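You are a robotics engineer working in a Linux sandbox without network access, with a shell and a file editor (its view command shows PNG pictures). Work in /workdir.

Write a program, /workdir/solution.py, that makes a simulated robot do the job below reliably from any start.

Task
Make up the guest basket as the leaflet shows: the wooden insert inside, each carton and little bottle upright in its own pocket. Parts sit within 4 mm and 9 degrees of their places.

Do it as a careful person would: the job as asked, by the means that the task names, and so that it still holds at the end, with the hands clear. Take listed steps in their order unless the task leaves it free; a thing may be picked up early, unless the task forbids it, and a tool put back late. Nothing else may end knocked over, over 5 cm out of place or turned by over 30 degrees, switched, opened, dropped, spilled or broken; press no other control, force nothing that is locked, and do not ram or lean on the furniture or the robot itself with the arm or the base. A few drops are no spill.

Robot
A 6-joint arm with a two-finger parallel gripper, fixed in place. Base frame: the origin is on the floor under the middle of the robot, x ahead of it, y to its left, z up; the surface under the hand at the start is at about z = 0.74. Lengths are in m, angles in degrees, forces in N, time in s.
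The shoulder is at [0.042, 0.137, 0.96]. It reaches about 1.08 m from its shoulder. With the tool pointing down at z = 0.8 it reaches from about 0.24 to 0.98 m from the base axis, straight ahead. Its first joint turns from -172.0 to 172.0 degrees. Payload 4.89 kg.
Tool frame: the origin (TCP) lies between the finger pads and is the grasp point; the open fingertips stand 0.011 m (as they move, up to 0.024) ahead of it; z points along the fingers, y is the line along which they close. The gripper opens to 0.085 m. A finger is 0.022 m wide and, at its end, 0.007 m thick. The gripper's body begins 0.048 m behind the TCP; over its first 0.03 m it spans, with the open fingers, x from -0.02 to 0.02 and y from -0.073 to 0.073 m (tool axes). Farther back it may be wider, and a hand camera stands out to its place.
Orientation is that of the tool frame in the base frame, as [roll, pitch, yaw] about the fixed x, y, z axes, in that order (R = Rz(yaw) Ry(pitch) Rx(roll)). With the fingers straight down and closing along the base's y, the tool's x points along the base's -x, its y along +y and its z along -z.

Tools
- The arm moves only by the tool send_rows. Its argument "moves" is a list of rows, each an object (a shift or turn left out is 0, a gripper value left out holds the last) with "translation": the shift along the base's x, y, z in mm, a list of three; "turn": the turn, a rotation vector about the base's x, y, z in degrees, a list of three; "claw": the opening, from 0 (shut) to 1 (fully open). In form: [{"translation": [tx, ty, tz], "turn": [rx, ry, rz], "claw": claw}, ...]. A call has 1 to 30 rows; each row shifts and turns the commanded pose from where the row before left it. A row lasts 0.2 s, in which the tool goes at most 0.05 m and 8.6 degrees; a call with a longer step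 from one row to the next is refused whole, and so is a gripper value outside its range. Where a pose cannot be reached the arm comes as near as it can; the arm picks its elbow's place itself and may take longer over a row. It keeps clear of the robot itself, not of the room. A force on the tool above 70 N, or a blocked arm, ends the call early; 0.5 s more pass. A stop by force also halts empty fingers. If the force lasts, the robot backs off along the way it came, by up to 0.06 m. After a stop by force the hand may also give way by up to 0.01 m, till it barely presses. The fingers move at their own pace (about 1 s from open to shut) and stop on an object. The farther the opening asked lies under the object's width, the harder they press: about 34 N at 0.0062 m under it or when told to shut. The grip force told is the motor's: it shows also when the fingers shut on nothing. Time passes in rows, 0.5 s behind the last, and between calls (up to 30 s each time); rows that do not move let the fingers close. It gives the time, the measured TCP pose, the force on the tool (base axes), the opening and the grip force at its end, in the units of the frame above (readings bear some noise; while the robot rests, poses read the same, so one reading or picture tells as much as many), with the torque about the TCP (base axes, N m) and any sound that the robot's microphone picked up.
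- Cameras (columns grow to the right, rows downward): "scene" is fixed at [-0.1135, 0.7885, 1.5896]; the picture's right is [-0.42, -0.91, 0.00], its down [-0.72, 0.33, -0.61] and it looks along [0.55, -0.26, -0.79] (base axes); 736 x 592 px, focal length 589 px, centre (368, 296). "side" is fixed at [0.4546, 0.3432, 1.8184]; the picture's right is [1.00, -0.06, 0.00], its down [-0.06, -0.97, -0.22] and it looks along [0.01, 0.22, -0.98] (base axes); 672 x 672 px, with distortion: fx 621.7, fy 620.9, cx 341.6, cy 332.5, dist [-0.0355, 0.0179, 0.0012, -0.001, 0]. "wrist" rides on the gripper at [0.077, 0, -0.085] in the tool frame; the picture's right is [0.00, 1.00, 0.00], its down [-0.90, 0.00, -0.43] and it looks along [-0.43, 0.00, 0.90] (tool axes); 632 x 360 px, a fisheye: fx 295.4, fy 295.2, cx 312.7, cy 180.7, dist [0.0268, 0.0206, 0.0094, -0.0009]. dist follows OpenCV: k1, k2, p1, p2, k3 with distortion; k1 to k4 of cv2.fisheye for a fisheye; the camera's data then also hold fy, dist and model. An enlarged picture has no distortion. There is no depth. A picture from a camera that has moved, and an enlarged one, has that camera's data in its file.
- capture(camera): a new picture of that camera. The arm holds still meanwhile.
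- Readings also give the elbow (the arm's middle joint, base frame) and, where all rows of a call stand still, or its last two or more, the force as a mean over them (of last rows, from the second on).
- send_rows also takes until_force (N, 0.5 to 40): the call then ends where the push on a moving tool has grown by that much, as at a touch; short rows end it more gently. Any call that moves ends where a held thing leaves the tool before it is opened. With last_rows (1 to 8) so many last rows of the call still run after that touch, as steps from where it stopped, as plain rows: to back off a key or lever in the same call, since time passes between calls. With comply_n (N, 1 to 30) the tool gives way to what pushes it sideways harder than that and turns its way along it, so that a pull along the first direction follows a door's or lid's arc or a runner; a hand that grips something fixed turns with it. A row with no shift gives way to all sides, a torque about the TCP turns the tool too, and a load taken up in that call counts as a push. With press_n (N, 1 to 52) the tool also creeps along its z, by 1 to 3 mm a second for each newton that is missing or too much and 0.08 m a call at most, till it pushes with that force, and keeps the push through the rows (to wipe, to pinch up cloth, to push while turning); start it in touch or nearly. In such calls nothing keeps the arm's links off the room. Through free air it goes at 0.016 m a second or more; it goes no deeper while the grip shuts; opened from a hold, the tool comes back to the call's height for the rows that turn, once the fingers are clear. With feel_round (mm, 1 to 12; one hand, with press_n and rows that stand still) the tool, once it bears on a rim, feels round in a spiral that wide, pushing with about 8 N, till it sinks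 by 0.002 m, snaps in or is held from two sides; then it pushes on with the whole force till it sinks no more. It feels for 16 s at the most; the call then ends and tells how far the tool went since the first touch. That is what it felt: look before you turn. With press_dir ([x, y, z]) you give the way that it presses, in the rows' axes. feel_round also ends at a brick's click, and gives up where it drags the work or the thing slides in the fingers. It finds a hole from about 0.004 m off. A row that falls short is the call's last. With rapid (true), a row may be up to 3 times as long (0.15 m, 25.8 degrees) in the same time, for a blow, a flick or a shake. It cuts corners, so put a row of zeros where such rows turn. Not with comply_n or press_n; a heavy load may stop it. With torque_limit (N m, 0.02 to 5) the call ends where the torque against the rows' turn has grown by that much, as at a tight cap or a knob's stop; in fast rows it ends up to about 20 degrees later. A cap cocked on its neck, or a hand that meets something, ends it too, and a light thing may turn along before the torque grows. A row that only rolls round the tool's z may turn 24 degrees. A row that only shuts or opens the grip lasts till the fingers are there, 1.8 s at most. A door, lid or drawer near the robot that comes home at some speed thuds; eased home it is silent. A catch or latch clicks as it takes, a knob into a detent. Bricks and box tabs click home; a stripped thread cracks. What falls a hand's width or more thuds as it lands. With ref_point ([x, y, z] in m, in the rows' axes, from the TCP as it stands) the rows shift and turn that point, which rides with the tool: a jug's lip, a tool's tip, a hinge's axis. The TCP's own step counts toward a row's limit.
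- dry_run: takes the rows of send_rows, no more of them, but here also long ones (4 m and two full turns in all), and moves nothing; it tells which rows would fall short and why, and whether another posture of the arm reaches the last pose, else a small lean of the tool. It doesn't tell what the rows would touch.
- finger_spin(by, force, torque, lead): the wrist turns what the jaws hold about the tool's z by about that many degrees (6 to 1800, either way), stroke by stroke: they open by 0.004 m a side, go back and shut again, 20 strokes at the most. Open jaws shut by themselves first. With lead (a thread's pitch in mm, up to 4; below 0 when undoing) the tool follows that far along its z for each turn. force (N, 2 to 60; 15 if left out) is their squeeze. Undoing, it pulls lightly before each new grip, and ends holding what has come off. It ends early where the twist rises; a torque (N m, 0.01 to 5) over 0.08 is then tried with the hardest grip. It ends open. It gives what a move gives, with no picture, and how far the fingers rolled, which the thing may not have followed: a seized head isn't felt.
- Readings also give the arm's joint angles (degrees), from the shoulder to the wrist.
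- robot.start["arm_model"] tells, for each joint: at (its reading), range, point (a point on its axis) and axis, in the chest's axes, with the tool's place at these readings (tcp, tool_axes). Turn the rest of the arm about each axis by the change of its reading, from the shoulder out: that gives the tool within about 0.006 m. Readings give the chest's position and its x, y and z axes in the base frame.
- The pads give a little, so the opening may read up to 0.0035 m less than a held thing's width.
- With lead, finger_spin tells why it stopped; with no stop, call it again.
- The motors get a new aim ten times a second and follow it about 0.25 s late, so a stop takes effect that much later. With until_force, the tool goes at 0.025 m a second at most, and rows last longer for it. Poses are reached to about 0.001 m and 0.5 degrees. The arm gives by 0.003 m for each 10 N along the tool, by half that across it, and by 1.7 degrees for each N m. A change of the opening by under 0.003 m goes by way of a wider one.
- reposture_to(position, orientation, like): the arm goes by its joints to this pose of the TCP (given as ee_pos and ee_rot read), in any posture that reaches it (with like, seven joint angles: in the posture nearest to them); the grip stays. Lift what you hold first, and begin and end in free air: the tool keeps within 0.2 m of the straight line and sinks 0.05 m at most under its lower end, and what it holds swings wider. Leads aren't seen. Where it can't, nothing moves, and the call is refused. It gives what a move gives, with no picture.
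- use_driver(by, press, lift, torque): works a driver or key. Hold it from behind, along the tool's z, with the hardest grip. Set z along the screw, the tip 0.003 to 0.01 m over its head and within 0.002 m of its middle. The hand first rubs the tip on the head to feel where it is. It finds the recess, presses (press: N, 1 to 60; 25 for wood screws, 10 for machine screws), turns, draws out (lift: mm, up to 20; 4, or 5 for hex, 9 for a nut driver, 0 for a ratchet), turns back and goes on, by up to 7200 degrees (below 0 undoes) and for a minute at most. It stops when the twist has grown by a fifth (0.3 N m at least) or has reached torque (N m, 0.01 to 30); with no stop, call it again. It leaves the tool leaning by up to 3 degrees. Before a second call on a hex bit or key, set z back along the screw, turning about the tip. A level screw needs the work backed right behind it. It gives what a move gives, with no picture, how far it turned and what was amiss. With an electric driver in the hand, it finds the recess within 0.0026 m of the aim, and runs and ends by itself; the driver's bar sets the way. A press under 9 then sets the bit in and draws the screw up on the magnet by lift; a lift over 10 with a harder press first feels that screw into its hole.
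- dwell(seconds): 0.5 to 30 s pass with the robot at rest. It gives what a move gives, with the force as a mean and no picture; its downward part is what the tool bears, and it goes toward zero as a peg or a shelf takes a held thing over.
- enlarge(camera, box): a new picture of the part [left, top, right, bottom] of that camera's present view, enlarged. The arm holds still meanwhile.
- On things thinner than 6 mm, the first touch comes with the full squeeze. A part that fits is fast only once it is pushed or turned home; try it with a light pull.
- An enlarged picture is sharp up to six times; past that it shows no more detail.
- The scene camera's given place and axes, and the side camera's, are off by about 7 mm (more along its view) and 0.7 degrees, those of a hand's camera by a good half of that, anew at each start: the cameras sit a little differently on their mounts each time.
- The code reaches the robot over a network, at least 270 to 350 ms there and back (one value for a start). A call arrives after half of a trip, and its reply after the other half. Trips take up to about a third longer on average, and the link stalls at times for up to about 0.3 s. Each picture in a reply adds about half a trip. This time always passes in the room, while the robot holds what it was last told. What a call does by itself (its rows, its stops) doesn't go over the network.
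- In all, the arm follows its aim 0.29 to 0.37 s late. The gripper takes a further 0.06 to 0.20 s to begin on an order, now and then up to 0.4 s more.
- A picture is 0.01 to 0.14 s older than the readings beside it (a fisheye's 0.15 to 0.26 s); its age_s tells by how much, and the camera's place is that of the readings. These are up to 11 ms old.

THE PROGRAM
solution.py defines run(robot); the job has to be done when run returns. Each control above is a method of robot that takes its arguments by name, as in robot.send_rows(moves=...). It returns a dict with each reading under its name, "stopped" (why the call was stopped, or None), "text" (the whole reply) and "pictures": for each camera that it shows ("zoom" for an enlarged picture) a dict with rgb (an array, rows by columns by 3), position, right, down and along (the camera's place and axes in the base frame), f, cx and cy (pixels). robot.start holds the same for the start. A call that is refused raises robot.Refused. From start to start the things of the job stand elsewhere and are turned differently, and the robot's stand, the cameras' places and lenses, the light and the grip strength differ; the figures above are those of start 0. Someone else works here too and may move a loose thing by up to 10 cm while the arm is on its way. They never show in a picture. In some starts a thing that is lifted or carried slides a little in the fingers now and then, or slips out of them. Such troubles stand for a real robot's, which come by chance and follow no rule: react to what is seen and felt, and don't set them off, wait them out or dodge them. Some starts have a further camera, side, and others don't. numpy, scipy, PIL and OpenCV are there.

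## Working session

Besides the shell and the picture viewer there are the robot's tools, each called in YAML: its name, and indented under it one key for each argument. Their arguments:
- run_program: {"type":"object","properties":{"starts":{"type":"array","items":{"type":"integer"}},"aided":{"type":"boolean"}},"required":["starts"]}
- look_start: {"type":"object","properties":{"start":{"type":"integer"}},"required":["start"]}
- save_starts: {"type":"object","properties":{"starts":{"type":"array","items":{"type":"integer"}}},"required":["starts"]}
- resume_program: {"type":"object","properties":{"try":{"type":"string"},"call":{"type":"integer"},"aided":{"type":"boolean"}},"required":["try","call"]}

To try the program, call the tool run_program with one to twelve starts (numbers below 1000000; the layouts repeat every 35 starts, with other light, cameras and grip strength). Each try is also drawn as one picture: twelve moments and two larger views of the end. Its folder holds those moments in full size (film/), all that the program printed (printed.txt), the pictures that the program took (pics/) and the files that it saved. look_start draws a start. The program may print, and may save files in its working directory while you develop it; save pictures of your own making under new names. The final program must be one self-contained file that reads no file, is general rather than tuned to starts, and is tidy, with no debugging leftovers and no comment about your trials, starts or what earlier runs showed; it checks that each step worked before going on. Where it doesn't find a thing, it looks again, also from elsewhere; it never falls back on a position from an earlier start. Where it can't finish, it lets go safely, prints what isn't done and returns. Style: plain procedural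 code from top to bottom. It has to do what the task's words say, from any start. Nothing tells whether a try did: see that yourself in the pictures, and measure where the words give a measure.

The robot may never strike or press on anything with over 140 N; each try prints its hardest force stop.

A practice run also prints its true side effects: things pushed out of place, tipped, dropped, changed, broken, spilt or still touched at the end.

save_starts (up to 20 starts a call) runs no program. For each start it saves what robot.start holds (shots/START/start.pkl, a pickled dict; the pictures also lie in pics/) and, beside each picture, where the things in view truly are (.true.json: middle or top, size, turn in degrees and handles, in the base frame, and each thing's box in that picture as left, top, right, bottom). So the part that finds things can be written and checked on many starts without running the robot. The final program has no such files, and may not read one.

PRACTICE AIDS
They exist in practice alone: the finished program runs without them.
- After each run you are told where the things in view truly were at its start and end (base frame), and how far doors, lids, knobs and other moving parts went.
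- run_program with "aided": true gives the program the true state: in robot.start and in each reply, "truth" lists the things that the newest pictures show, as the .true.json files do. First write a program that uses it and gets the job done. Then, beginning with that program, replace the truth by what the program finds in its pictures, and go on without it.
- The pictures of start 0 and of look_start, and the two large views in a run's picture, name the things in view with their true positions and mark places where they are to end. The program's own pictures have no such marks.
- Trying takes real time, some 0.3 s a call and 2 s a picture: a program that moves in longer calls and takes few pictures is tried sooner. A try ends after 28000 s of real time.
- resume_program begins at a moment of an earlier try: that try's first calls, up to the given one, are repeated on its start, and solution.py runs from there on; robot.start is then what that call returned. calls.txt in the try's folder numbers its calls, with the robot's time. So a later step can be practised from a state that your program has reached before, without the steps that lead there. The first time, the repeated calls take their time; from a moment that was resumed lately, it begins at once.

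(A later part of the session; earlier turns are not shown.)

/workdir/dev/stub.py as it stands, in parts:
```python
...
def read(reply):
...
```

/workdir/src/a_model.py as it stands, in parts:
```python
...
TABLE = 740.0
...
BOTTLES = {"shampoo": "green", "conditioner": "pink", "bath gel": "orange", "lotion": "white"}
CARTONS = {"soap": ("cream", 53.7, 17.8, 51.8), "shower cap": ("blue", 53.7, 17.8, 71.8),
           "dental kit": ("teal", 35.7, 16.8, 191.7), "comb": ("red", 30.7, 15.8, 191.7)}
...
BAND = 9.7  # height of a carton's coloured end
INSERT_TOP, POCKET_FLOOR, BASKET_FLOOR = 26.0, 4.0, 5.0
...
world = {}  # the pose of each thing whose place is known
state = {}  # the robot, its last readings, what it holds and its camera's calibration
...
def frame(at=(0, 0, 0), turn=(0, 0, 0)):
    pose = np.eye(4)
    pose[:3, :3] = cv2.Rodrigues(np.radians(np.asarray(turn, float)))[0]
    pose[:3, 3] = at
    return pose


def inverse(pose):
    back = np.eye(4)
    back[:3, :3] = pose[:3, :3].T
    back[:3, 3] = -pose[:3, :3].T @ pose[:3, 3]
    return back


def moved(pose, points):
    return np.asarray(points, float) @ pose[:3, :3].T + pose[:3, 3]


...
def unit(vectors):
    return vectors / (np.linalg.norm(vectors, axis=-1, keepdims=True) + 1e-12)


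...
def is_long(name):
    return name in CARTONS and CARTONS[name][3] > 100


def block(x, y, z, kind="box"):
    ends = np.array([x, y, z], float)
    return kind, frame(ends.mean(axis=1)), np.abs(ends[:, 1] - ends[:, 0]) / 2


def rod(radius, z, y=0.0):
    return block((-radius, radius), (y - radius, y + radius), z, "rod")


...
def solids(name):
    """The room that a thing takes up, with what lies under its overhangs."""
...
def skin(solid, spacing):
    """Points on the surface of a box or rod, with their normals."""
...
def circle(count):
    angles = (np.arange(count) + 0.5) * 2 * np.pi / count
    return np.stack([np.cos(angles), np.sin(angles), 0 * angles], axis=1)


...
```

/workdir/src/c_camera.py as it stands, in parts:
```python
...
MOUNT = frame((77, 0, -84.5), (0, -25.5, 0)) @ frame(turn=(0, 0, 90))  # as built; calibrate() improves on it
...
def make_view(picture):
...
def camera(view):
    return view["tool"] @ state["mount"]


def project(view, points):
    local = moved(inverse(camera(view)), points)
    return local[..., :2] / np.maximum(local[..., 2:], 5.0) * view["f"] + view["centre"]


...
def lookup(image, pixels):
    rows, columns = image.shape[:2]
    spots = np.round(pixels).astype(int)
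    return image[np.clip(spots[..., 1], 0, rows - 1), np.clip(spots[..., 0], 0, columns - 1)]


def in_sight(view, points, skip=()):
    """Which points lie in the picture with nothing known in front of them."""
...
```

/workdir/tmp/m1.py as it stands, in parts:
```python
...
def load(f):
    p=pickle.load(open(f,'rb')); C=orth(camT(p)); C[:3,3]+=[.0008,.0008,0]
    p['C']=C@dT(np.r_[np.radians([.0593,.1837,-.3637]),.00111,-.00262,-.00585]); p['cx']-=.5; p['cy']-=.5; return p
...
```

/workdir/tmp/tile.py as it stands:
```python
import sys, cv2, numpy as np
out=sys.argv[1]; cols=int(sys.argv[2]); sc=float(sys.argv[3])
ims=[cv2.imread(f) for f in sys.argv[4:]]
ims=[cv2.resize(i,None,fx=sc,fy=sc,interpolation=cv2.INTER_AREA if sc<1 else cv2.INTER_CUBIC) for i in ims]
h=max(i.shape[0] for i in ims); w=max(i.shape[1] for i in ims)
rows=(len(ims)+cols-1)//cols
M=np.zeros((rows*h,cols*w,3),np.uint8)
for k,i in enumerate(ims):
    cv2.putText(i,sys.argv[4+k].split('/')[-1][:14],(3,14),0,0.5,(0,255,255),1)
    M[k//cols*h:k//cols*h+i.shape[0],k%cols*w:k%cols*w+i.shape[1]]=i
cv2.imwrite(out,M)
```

```bash
cd /workdir; f(){ grep -v -E "^(joints|chest|elbow|stopped)" $1 | sed 's/; the commanded pose is now the measured one//' | cut -c1-130; }; f runs/011_start5/printed.txt | head -42; echo ======; f runs/011_start11/printed.txt | head -75
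```

```text
[ 17.1] found 10 False
[ 20.7] no view 200
[ 20.7] no view 200
[ 20.7] no view 200
[ 22.9] plan insert True 3.3 30.0 [-7.7 12.  68.3]
[ 48.6] STOP stopped in row 25: the held thing left the tool [ 0.4 -0.5 -0.1]
[ 48.6] !! MOVED basket [ 0. -4.  0.] tilt 0 hand at [-13.   59.2 137.9]
[ 48.6] search insert
[ 68.0] found 11 True
[ 68.0] plan insert True 1.83 15.0 [-2.   8.6 69.8]
[ 76.1] !! MOVED basket [ -5. -18.   0.] tilt 0 hand at [ -3.7 181.3  36.4]
[ 76.1] !! MOVED insert [ -4.  -3. -12.] tilt 25 hand at [-1.7  8.3  6.4]
[ 83.1] !! MOVED basket [ 0. -3.  0.] tilt 0 hand at [  1.1 200.7  26.3]
[ 84.8] plan insert True 1.83 15.0 [-2.   8.6 69.8]
[ 86.2]   seen basket moved [ -5. -22.   0.] tilt 0 yaw 129.0 z [0.74, 0.829]
[ 86.2]   seen insert moved [-6. -7. 20.] tilt 25 yaw -2.0 z [0.739, 0.865]
[ 86.2] plan insert True 1.35 15.0 [-2.   8.6 69.8]
[ 99.6] plan insert True 1.35 15.0 [-2.   8.6 69.8]
[108.7] plan insert True 1.33 15.0 [-2.   8.6 69.8]
[121.7] plan insert True 1.33 15.0 [-2.   8.6 69.8]
not done: insert
[134.7] plan shampoo True 1.05 15.0 [ 2.8  2.8 60.6]
[161.7] !! MOVED basket [ 0. -4.  0.] tilt 0 hand at [-54.4 161.3  47.7]
[161.7] !! MOVED insert [ -5.  -9. -29.] tilt 0 hand at [-48.4 -27.7  29.7]
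[168.7] put shampoo True 24.2 [ 0.  -0.1  0.8]
[172.1]   seen basket moved [ 0. -4.  0.] tilt 0 yaw 130.0 z [0.74, 0.829]
[172.1]   seen insert moved [-5. -9.  2.] tilt 0 yaw 2.0 z [0.74, 0.806]
[185.4] put shampoo True 0.0 [ 0.4 -0.6  0.5]
[191.0] plan conditioner True 2.34 0.0 [-0.   0.  61.2]
[223.6] put conditioner True 0.1 [ 0.4 -0.1 -0.2]
not done: bath gel
[228.9] plan lotion True 0.78 15.0 [ 2.8  2.8 60.6]
[274.5]   in hand lotion [-0.2  0.9 -0.3] tilt 4 vs 0.28 yaw -178.0 vs -177.85 opening 23.4
[286.2] !! MOVED conditioner [3. 0. 0.] tilt 0 hand at [61.  23.  34.5]
[286.2] put lotion True 0.4 [ 0.2 -0.1 -0.2]
[291.2] plan soap True 4.87 15.0 [10.   0.  56.7]
[329.9] put soap True 0.02 [-0.7 -0.1  0.6]
[335.1] plan shower cap True 3.95 30.0 [13.1 -0.  84.5]
[357.7]   in hand shower cap [ 1.   0.3 -6.2] tilt 0 vs 0.26 yaw -178.0 vs -177.95 opening 18.0
[369.6] put shower cap True 0.77 [ 0.  -1.2  0.9]
[375.0] plan dental kit True 5.59 45.0 [ -0.  -17.6 173.3]
[418.5] put dental kit True 0.14 [ 0.4 -0.9  1.2]
======
[ 20.5] found 10 False
[ 47.4] plan insert True 2.66 0.0 [-0.  12.  70.4]
[ 78.2] !! SLID insert [-1.   0.1  1.5] tilt 1 vs 0.1 opening 18.5
[ 84.1] !! SLID insert [ 2.1 -0.1  0.2] tilt 0 vs 0.0 opening 18.5
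[ 84.1] put insert True 1.2 [-0.6  0.  -0.3]
[ 89.7] plan shampoo True 0.08 0.0 [ 0.  -0.  61.2]
[120.7] !! SLID shampoo [-0.1 -0.3  2. ] tilt 0 vs 0.2 opening 23.2
[120.7] put shampoo True 2.2 [-0.4  0.5  1.1]
[127.0] plan conditioner True 0.07 0.0 [ 0.   0.  61.2]
[160.6] put conditioner True 0.1 [0.4 0.4 0.6]
[166.8] plan bath gel True 0.13 0.0 [ 0.   0.  61.2]
[190.8] STOP stopped in row 10: the held thing left the tool [ 0.8 -0.9  0. ]
[190.8] search bath gel
[210.7] found 11 True
[210.7] plan bath gel False 5.22 60.0 [ -0.  -16.6  55.6]
[240.2]   in hand bath gel [-0.2  0.7 -0.1] tilt 179 vs 0.1 yaw -141.0 vs -55.39 opening 24.2
[248.0] put bath gel True 0.29 [-0.2  0.6  0. ]
[253.7] plan bath gel True 6.33 45.0 [ -0.  -13.5  59.5]
[280.6] !! MOVED bath gel [-4.  4.  0.] tilt 180 hand at [ 20.2 -25.2  13.3]
[284.3] plan bath gel True 6.33 45.0 [ -0.  -13.5  59.5]
[288.7]   seen bath gel moved [-4.  4.  0.] tilt 180 yaw -139.0 z [0.74, 0.795]
[307.7] !! MOVED bath gel [-5.  6.  0.] tilt 180 hand at [ 20.8 -23.8  13.7]
[311.5] plan bath gel True 6.03 45.0 [ -3.5 -13.1  59.5]
[320.7]   seen bath gel moved [-5.  6.  0.] tilt 180 yaw -153.0 z [0.74, 0.795]
[335.2] !! MOVED bath gel [-3.  7.  0.] tilt 180 hand at [ 17.8 -27.   12.8]
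[338.9] plan bath gel True 5.69 45.0 [ -0.  -13.5  59.5]
[343.7]   seen bath gel moved [-3.  7.  0.] tilt 180 yaw -156.0 z [0.74, 0.795]
[362.6] !! MOVED bath gel [-2.  7.  0.] tilt 180 hand at [ 13.6 -29.   13.8]
[366.3] plan bath gel True 5.58 45.0 [ -3.5 -13.1  59.5]
[371.2]   seen bath gel moved [-2.  7.  0.] tilt 180 yaw -166.0 z [0.74, 0.795]
[387.0] !! MOVED bath gel [0. 6. 0.] tilt 180 hand at [ 11.2 -30.2  13.2]
not done: bath gel
[390.8] plan lotion True 0.1 0.0 [-0.  -0.  61.2]
[394.8]   seen bath gel moved [0. 6. 0.] tilt 180 yaw -157.0 z [0.74, 0.795]
[412.5] STOP stopped in row 13: the held thing left the tool [ 0.1 -0.1  2.1]
[412.5] TEXT  0.1254, 1.3486]
heard: thud
[412.5] search lotion
[432.1] found 11 True
[432.1] plan lotion True 5.03 45.0 [  3.5 -13.1  59.5]
[456.3] !! MOVED lotion [-3. -5.  0.] tilt 180 hand at [23.9 20.3 12.8]
[460.0] plan lotion True 5.03 45.0 [  3.5 -13.1  59.5]
[463.4]   seen lotion moved [-3. -5.  0.] tilt 180 yaw -41.0 z [0.74, 0.795]
[480.8] !! MOVED lotion [-4. -4.  0.] tilt 180 hand at [23.7 22.5 12.7]
[484.5] plan lotion True 4.91 45.0 [  4.2 -15.8  62.4]
[487.8]   seen lotion moved [-4. -4.  0.] tilt 180 yaw -40.0 z [0.74, 0.795]
[506.8] !! MOVED lotion [-3. -4.  0.] tilt 180 hand at [24.5 23.9 15.9]
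[510.4] plan lotion True 4.75 45.0 [ -0.  -16.4  62.4]
[514.5]   seen lotion moved [-3. -4.  0.] tilt 180 yaw -39.0 z [0.74, 0.795]
[528.9] !! MOVED lotion [-2. -3.  0.] tilt 180 hand at [21.6 26.7 16.6]
[532.7] plan lotion True 4.62 45.0 [ -0.  -16.4  62.4]
[536.0]   seen lotion moved [-2. -3.  0.] tilt 180 yaw -42.0 z [0.74, 0.795]
[555.6] plan lotion True 4.5 45.0 [  4.2 -15.8  62.4]
not done: lotion
[576.4] plan soap True 3.4 0.0 [14.   0.  57.2]
[601.4]   in hand soap [ 0.5  1.4 -3.5] tilt 7 vs 0.5 yaw 48.0 vs 48.1 opening 18.3
[612.5] put soap True 18.07 [-1.2  0.4  0. ]
[616.4]   in hand soap [-0.2  0.  -0.4] tilt 7 vs 0.2 yaw 48.0 vs 48.2 opening 18.3
[627.5] put soap True 18.84 [-0.5 -0.7  0.9]
[631.4]   in hand soap [ 0.6 -0.1  0.1] tilt 7 vs 0.1 yaw 48.0 vs 48.2 opening 18.3
[638.2] put soap True 18.98 [0.2 0.1 1. ]
[642.0]   in hand soap [ 0.2 -0.1 -0.7] tilt 7 vs 0.2 yaw 48.0 vs 48.0 opening 18.3
[648.9] put soap True 18.88 [0.4 0.8 0.3]
[656.0]   seen soap moved [ -1.6  -3.5 -32.4] tilt 25 yaw 48.0 z [0.749, 0.819]
[656.0] plan soap True 6.08 0.0 [14.   0.  57.2]
[674.1]   in hand soap [-0.8 -0.4  9.3] tilt 25 vs 0.0 yaw 48.0 vs 48.0 opening 18.1
[677.4] !! MOVED basket [5. 4. 0.] tilt 0 hand at [-25.9 -14.3  41.3]
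[677.4] !! MOVED insert [5. 4. 0.] tilt 0 hand at [-24.9 -12.3  47.3]
[677.4] !! MOVED shampoo [3. 4. 0.] tilt 0 hand at [-11.9  38.7  49.3]
[677.4] !! MOVED conditioner [4. 3. 0.] tilt 0 hand at [-50.9  31.7  49.3]
[686.1] put soap True 12.47 [ 0.9 -0.3  1.4]
[690.3]   in hand soap [ 0.4 -0.2 -1.9] tilt 35 vs 0.0 yaw 48.0 vs 48.0 opening 18.1
[690.3]   seen basket moved [5. 4. 0.] tilt 0 yaw -136.0 z [0.74, 0.829]
[690.3]   seen insert moved [5. 5. 0.] tilt 0 yaw 47.0 z [0.745, 0.811]
[690.3]   seen shampoo moved [3. 4. 0.] tilt 0 yaw -122.0 z [0.749, 0.804]
```

```bash
cd /workdir; for i in 2 3 4 5 6 7 8 9 10 11 12 13; do echo $i $(stat -c '%y' runs/011_start$i/solution.py | cut -c12-19) $(stat -c '%y' runs/011_start$i/v000.png runs/011_start$i/film.png | cut -c12-19) $(ls runs/011_start$i/v*.png | wc -l); done; stat -c '%y' solution.py; du -sh runs; df -h /workdir | tail -1; ls runs/011_start2/pics | head -5; head -5 runs/011_start2/calls.txt
```

```text
2 20:13:53 20:14:00 00:00:00 44
3 20:13:55 20:14:04 00:00:00 44
4 20:12:07 20:12:13 00:00:00 42
5 20:13:51 20:13:55 00:00:00 66
6 20:12:39 20:12:58 00:00:00 45
7 20:12:38 20:12:56 00:00:00 44
8 20:12:33 20:12:38 00:00:00 45
9 20:13:46 20:13:53 00:00:00 44
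10 20:12:08 20:12:14 00:00:00 72
11 20:12:08 20:12:15 00:00:00 84
12 20:12:37 20:12:42 00:00:00 47
13 20:12:08 20:12:15 00:00:00 44
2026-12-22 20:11:13.607175629 +0000
895M	runs
/dev/vda        252G  2.4G   79G   3% /
000_scene.json
000_scene.png
000_side.json
000_side.png
000_wrist.json
1 2.5 s send_rows
2 2.8 s enlarge
3 5.5 s send_rows
4 5.8 s enlarge
5 9.1 s send_rows
```

```bash
cd /workdir; python3 - <<'E'
import pickle,glob
for s in (5,10,11):
    L=[]
    for f in sorted(glob.glob(f'runs/011_start{s}/v*.pkl')):
        d=pickle.load(open(f,'rb')); L.append((f[-7:-4],d['tag'],d['held'],round(d['clock'])))
    print(s,' '.join(f"{a}:{b[:4]}:{(c or '')[:4]}:{t}" for a,b,c,t in L if b!='survey'))
E
```

```text
5 006:look::21 007:look::23 008:take::26 015:take::74 016:take::86 017:take::88 018:take::101 019:take::110 020:take::123 021:take::138 022:put:sham:158 023:put:sham:172 024:put:sham:174 025:put::191 026:take::195 027:put:cond:212 028:put::229 029:take::253 030:put:loti:274 031:put::291 032:take::297 033:put:soap:318 034:put::335 035:take::341 036:put:show:358 037:put::375 038:take::381 039:look:dent:402 040:put:dent:407 041:look::426 042:take::431 043:look:comb:452 050:take::478 051:put:comb:504 052:put::520 053:take::523 054:look:comb:540 061:take::567 062:look:comb:590 063:look:comb:592 064:look:comb:593 065:look:comb:595
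10 006:look::21 007:look::25 008:look::29 009:look::38 010:look::42 011:take::49 018:take::93 019:put:inse:114 020:put::131 021:take::134 028:take::176 029:put:sham:198 030:put::214 031:take::219 032:put:cond:236 033:put::252 034:take::257 035:put:bath:276 036:put::292 037:take::298 044:take::338 045:put:loti:362 046:put:loti:376 047:put::393 048:take::400 049:put:soap:415 050:put::430 051:take::434 052:put:show:451 053:put::467 054:take::472 055:look:dent:494 056:put:dent:498 057:look::515 058:take::519 059:look:comb:538 066:take::565 067:look:comb:585 068:put:comb:591 069:look::611 070:look::613 071:look::618
11 006:look::25 007:look::30 008:look::34 009:look::44 010:look::47 011:take::58 012:put:inse:76 013:put::90 014:take::93 015:put:sham:113 016:put::127 017:take::131 018:put:cond:148 019:put::167 020:take::171 027:take::218 028:put:bath:240 029:put::254 030:take::262 031:take::289 032:take::321 033:take::344 034:take::371 035:take::395 042:take::439 043:take::463 044:take::488 045:take::514 046:take::536 047:take::560 048:take::582 049:put:soap:601 050:put:soap:616 051:put:soap:631 052:put:soap:642 053:put::656 054:take::660 055:put:soap:674 056:put:soap:690 057:put:soap:706 058:put:soap:709 059:put::728 060:take::735 061:put:show:758 062:put:show:773 063:put:show:786 064:put:show:797 065:put::816 066:take::819 067:put:show:839 068:put:show:854 069:put:show:856 070:put:show:867 071:put::873 072:take::883 073:look:dent:902 074:put:dent:906 075:look::924 076:take::928 077:look:comb:953 078:put:comb:960 079:look:comb:975 080:put:comb:981 081:look::1003 082:look::1008 083:look::1012
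```

```bash
cd /workdir; for i in 2 10 11; do echo $i $(stat -c '%y' runs/011_start$i/v0{00,20,40}.png runs/011_start$i/printed.txt runs/011_start$i/calls.txt | cut -c12-19) ; done; ls -la --time-style=full-iso runs | tail -14 | cut -c35-; python3 tmp/tile.py tmp/a.jpg 5 0.55 runs/011_start5/v0{15,16,17,50,61}.png runs/011_start10/v0{28,37,45,66,67}.png runs/011_start11/v0{27,42,49,53,54}.png
```

```text
2 20:14:00 20:16:42 20:21:32 20:21:53 00:00:00
10 20:12:14 20:14:21 20:17:47 20:22:56 00:00:00
11 20:12:15 20:14:59 20:19:12 20:28:24 00:00:00
6-12-22 20:08:18.395168239 +0000 010_start0
6-12-22 20:08:51.607169640 +0000 010_start1
6-12-22 20:23:38.315207040 +0000 011_start10
6-12-22 20:29:21.867221530 +0000 011_start11
6-12-22 20:22:21.527203801 +0000 011_start12
6-12-22 20:20:58.191200286 +0000 011_start13
6-12-22 20:22:21.075203782 +0000 011_start2
6-12-22 20:22:41.683204651 +0000 011_start3
6-12-22 20:20:30.751199129 +0000 011_start4
6-12-22 20:24:48.255209990 +0000 011_start5
6-12-22 20:22:01.967202976 +0000 011_start6
6-12-22 20:21:56.911202763 +0000 011_start7
6-12-22 20:21:55.091202686 +0000 011_start8
6-12-22 20:22:22.883203858 +0000 011_start9
```

View /workdir/tmp/a.jpg

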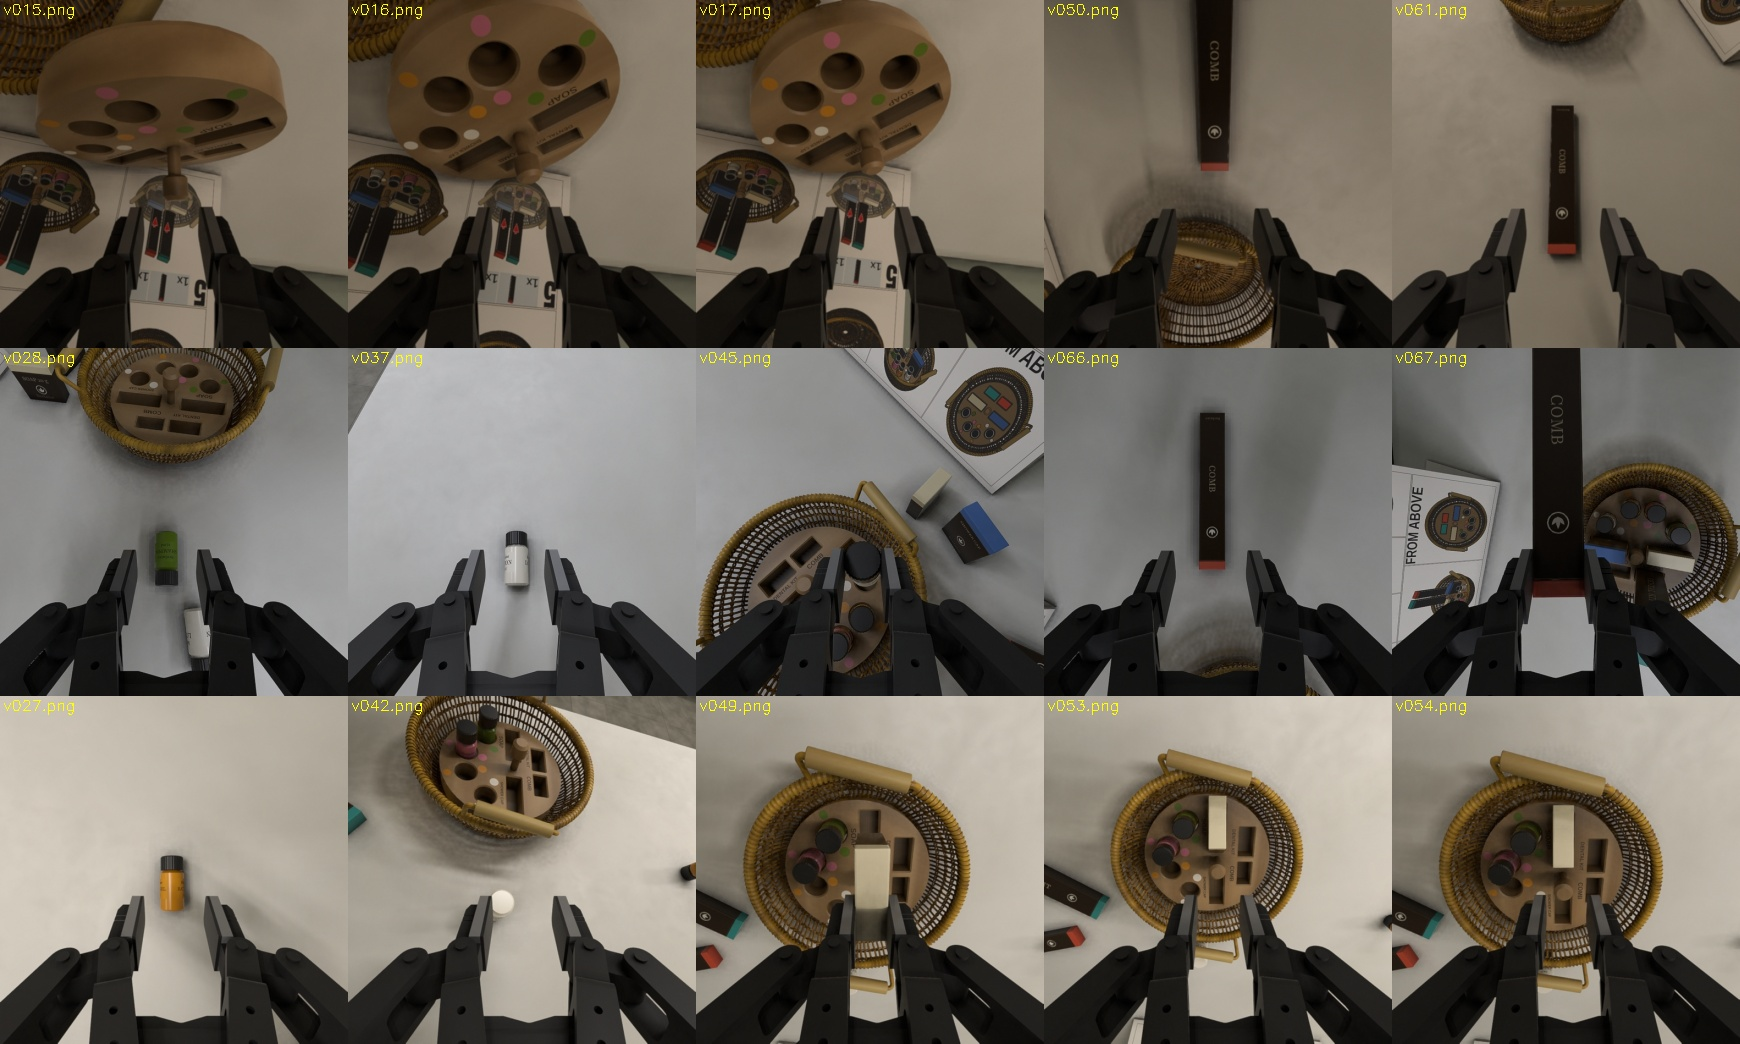

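```bash
cd /workdir; cat > src/c2_looks.py <<'E'


# ---------------------------------------------------------------- what things look like

# For each colour the mean and spread of: brightness, red over green, green over blue, roughness.
# The first three are logarithms, taken against the table's white.
COLOURS = {
    "white": [(-0.2, 0.0, 0.02, 0.0), (0.25, 0.03, 0.04, 0.02)],
}
DOTS = {"green": (-26.35, -13.4, -64.65, -32.9), "pink": (-9.3, -28.0, -22.95, -68.9),
        "orange": (9.3, -28.0, 22.95, -68.9), "white": (26.35, -13.4, 64.65, -32.9)}
DRAWINGS = [(-150, 193), (-50, 193), (50, 193), (149, 193), (-155, 45), (-27, 58), (125, 65)]


def tones(rgb):
    logs = np.log(cv2.GaussianBlur(rgb.astype(np.float32), (0, 0), 0.8) + 6)
    dimmest = logs.min(axis=2)
    low, high = np.percentile(dimmest, (88, 97))
    logs -= np.median(logs[(dimmest >= low) & (dimmest <= high)], axis=0)
    light = logs.mean(axis=2)
    grain = np.clip(np.abs(light - cv2.GaussianBlur(light, (0, 0), 2.5)) * 1000, 0, 255).astype(np.uint8)
    roughness = np.log(cv2.medianBlur(grain, 13).astype(np.float32) / 20 + 1)
    return np.dstack([light, logs[..., 0] - logs[..., 1], logs[..., 1] - logs[..., 2], roughness])


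def disc(x, y, radius, z):
    return block((x - radius, x + radius), (y - radius, y + radius), (z - 0.1, z), "rod")


@lru_cache(None)
def painted(name):
    """A thing as boxes and rods, each with its colour."""
    if name in BOTTLES:
        return [(rod(12.1, (0.4, 39.3)), BOTTLES[name]), (rod(11.6, (39.3, 55)), "dark")]
    if name in CARTONS:
        colour, width, depth, height = CARTONS[name]
        section = (-width / 2, width / 2), (-depth / 2, depth / 2)
        return [(block(*section, (0, height - BAND)), "dark"), (block(*section, (height - BAND, height)), colour)]
    if name == "insert":
        return [(rod(79, (0, INSERT_TOP)), "wood")]
    if name == "basket":
        return [(("rod", frame((107.2 * s, 4.5 * s, 82), (0, 0, -8.2)) @ frame(turn=(90, 0, 0)),
                  np.array([7, 7, 36.9])), "cane") for s in (-1, 1)]
    return [(solids(name)[0], "white")]
E
cat > dev/data.py <<'E'
import sys,glob,pickle,time,os,json
for f in ['a_model','b_motion','c_camera','c2_looks','c3_fit','c4_find','d_plan']:
    if os.path.exists(f'/workdir/src/{f}.py'): exec(compile(open(f'/workdir/src/{f}.py').read(),f,'exec'))
np.set_printoptions(precision=2, suppress=True, linewidth=200)
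def note(*a): pass
def from_truth(n,t):
    c=np.array(t['centre'])*1000; h=t['size'][2]*1000
    if n=='leaflet': return frame((c[0],c[1],TABLE),(0,0,t['yaw']))@frame((0,-96,0))
    if t['tilt']==90 and is_long(n):
        c[2]=TABLE+CARTONS[n][2]/2; return frame(c,(0,0,t['yaw']))@frame(turn=(-90,0,0))@frame((0,0,-CARTONS[n][3]/2))
    if t['tilt']>1: return None
    return frame((c[0],c[1],t['foot_top_z'][0]*1000),(0,0,t['yaw']))
def files(run): return sorted(glob.glob(f'/workdir/runs/{run}/v*.pkl'))
def meta(f): return pickle.load(open(f,'rb'))
def load(f,truth=True):
    d=meta(f); d['rgb']=cv2.imread(f[:-3]+'png')[:,:,::-1].copy()
    state.update(tool=d['tool'],opening=d['opening'],held=d['held'],grip=d['grip'])
    d['true']={n:from_truth(n,t) for n,t in d['truth'].items()}
    if truth:
        world.clear(); world.update(d['world'])
        world.update({n:p for n,p in d['true'].items() if p is not None and n!=d['held']})
    v=make_view(d); v['d']=d; v['rgb']=d['rgb']
    return v
def bright(rgb): return (255*(rgb[:,:,::-1]/255.)**.6).astype(np.uint8).copy()
def sheet(ims,cols,out='tmp/a.jpg',sc=1):
    ims=[cv2.resize(i,None,fx=sc,fy=sc,interpolation=cv2.INTER_AREA) for i in ims]
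    while len(ims)%cols: ims.append(np.zeros_like(ims[0]))
    cv2.imwrite(out,np.vstack([np.hstack(ims[i:i+cols]) for i in range(0,len(ims),cols)]),[1,88])
RUNS=['010_start0','010_start1']+[f'011_start{i}' for i in range(2,14)]
E
cat > tmp/col0.py <<'E'
exec(open('dev/data.py').read())
for run in RUNS[:6]:
    W=[]
    for f in files(run)[::4]:
        rgb=cv2.imread(f[:-3]+'png')[:,:,::-1]
        logs=np.log(cv2.GaussianBlur(rgb.astype(np.float32),(0,0),.8)+6); dm=logs.min(2); lo,hi=np.percentile(dm,(88,97))
        w=np.median(logs[(dm>=lo)&(dm<=hi)],0); W.append([np.exp(w[1]),100*(w[0]-w[1]),100*(w[1]-w[2])])
    print(run,np.round(W).astype(int).T.tolist())
x=np.load('tmp/cal0.npy')
S={}
for f in files('010_start0'):
    v=load(f); state['mount']=MOUNT@frame(x[3:6]*1000,np.degrees(x[:3])); T=tones(v['rgb'])
    for n,p in v['d']['true'].items():
        if p is None or n==v['held'] or n=='leaflet': continue
        parts=list(painted(n))
        if n=='insert': parts=[(disc(q[2*k],q[2*k+1],4,26),'dot'+c) for c,q in DOTS.items() for k in (0,1)]+[(disc(*q,4,26),'wood') for q in [(0,70),(55,40),(-55,40),(0,-10),(45,-50),(-45,-50)]]
        if n=='basket': parts+=[(disc(*q[:2],4,63),'rim') for q in circle(20)*104.5]+[(disc(*q[:2],4,5),'wicker') for q in circle(20)*60]
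        for (k,q,h),c in parts:
            P,N=skin((k,q,h),2.); loc=np.abs(moved(inverse(q),P)); 
            ok=(loc[:,2]<h[2]-2.5)|(np.abs(N@q[:3,2])>.9)
            if k=='box': ok=((h-loc>2.5).sum(1)>=2)
            P=moved(p,P[ok]); N=N[ok]@p[:3,:3].T
            ok=np.einsum('ij,ij->i',unit(camera(v)[:3,3]-P),N)>.45; P=P[ok][::3]
            if len(P): P=P[in_sight(v,P,skip=(n,) if c in('rim','cane') else ())]
            if len(P): S.setdefault(c,[]).append(lookup(T,project(v,P)))
for c,L in S.items():
    A=np.vstack(L); q=np.percentile(A,(10,50,90),axis=0); print(c.ljust(10),len(A),q.T.round(2).tolist() if 0 else ' | '.join(' '.join('%5.2f'%z for z in r) for r in q.T))
E
python3 tmp/col0.py
```

```text
010_start0 [[174, 234, 206, 194, 206, 199, 210, 173, 212, 206], [6, 6, 6, 6, 6, 6, 6, 6, 6, 6], [10, 9, 10, 10, 9, 10, 9, 11, 9, 9]]
010_start1 [[175, 185, 179, 178, 177, 181, 155, 177, 150, 139, 158], [6, 5, 5, 6, 6, 6, 6, 5, 5, 5, 6], [10, 10, 10, 11, 10, 10, 12, 10, 12, 12, 11]]
011_start2 [[164, 188, 173, 146, 170, 172, 137, 157, 141, 158, 155], [-2, -2, -2, -2, -2, -3, -1, -2, -3, -2, -1], [5, 4, 5, 5, 5, 5, 7, 5, 6, 6, 6]]
011_start3 [[214, 180, 189, 187, 200, 205, 173, 199, 142, 172, 186], [0, 0, 0, 1, 0, 0, 1, 1, 0, 1, 1], [-4, -3, -4, -3, -4, -4, -3, -4, -2, -3, -3]]
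011_start4 [[185, 172, 180, 138, 180, 186, 161, 180, 154, 157, 190], [-1, -1, -1, -1, -1, -1, -1, -1, -1, -1, -1], [6, 6, 6, 9, 6, 5, 6, 6, 8, 7, 6]]
011_start5 [[134, 156, 135, 152, 134, 122, 131, 145, 129, 118, 148, 162, 143, 126, 166, 124, 149], [9, 8, 8, 8, 9, 9, 9, 9, 9, 10, 9, 8, 9, 8, 8, 8, 8], [13, 12, 13, 12, 13, 13, 13, 12, 13, 13, 13, 12, 13, 14, 12, 15, 12]]
cane       2198 -0.98 -0.54 -0.35 |  0.10  0.15  0.17 |  0.24  0.41  0.48 |  0.22  1.12  1.61
rim        1915 -1.20 -0.85 -0.51 |  0.16  0.24  0.27 |  0.39  0.72  0.99 |  1.18  1.57  1.94
wicker     537 -1.34 -1.07 -0.83 |  0.22  0.26  0.31 |  0.36  0.51  0.70 |  1.35  1.58  2.06
dotgreen   257 -1.16 -0.94 -0.77 | -0.20 -0.14 -0.04 |  0.40  0.68  0.87 |  0.56  1.08  1.57
dotpink    302 -0.92 -0.52 -0.36 |  0.39  0.46  0.50 | -0.16 -0.14 -0.04 |  0.81  1.12  1.64
wood       884 -0.89 -0.65 -0.45 |  0.15  0.18  0.20 |  0.17  0.27  0.31 |  0.10  0.18  0.72
dark       14983 -1.92 -1.76 -1.30 |  0.01  0.16  0.22 |  0.02  0.20  0.27 |  0.30  1.15  2.17
cream      409 -0.42 -0.13 -0.04 |  0.03  0.04  0.05 |  0.11  0.15  0.17 |  0.05  0.22  1.72
blue       198 -0.71 -0.66 -0.62 | -0.35 -0.33 -0.32 | -0.44 -0.43 -0.41 |  0.10  0.96  1.21
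teal       264 -1.46 -0.94 -0.63 | -0.82 -0.73 -0.54 | -0.01  0.01  0.06 |  0.22  1.04  1.64
red        112 -1.47 -0.94 -0.71 |  0.67  0.77  0.82 |  0.14  0.24  0.27 |  0.26  1.33  1.89
dotorange  257 -1.40 -0.73 -0.54 |  0.30  0.35  0.38 |  0.59  0.80  1.03 |  0.41  0.74  1.39
dotwhite   178 -0.27 -0.08  0.04 |  0.01  0.02  0.05 |  0.02  0.04  0.06 |  1.34  1.65  2.01
green      412 -1.58 -1.38 -1.10 | -0.19 -0.16 -0.10 |  0.43  0.66  0.84 |  0.74  1.56  1.89
pink       422 -1.29 -0.93 -0.72 |  0.37  0.46  0.50 | -0.15 -0.11 -0.06 |  0.94  1.25  1.60
orange     392 -1.36 -1.11 -0.94 |  0.27  0.33  0.35 |  0.43  0.71  0.94 |  0.94  1.62  1.89
white      512 -0.92 -0.66 -0.46 |  0.01  0.02  0.05 |  0.05  0.07  0.09 |  0.64  1.22  1.58
```

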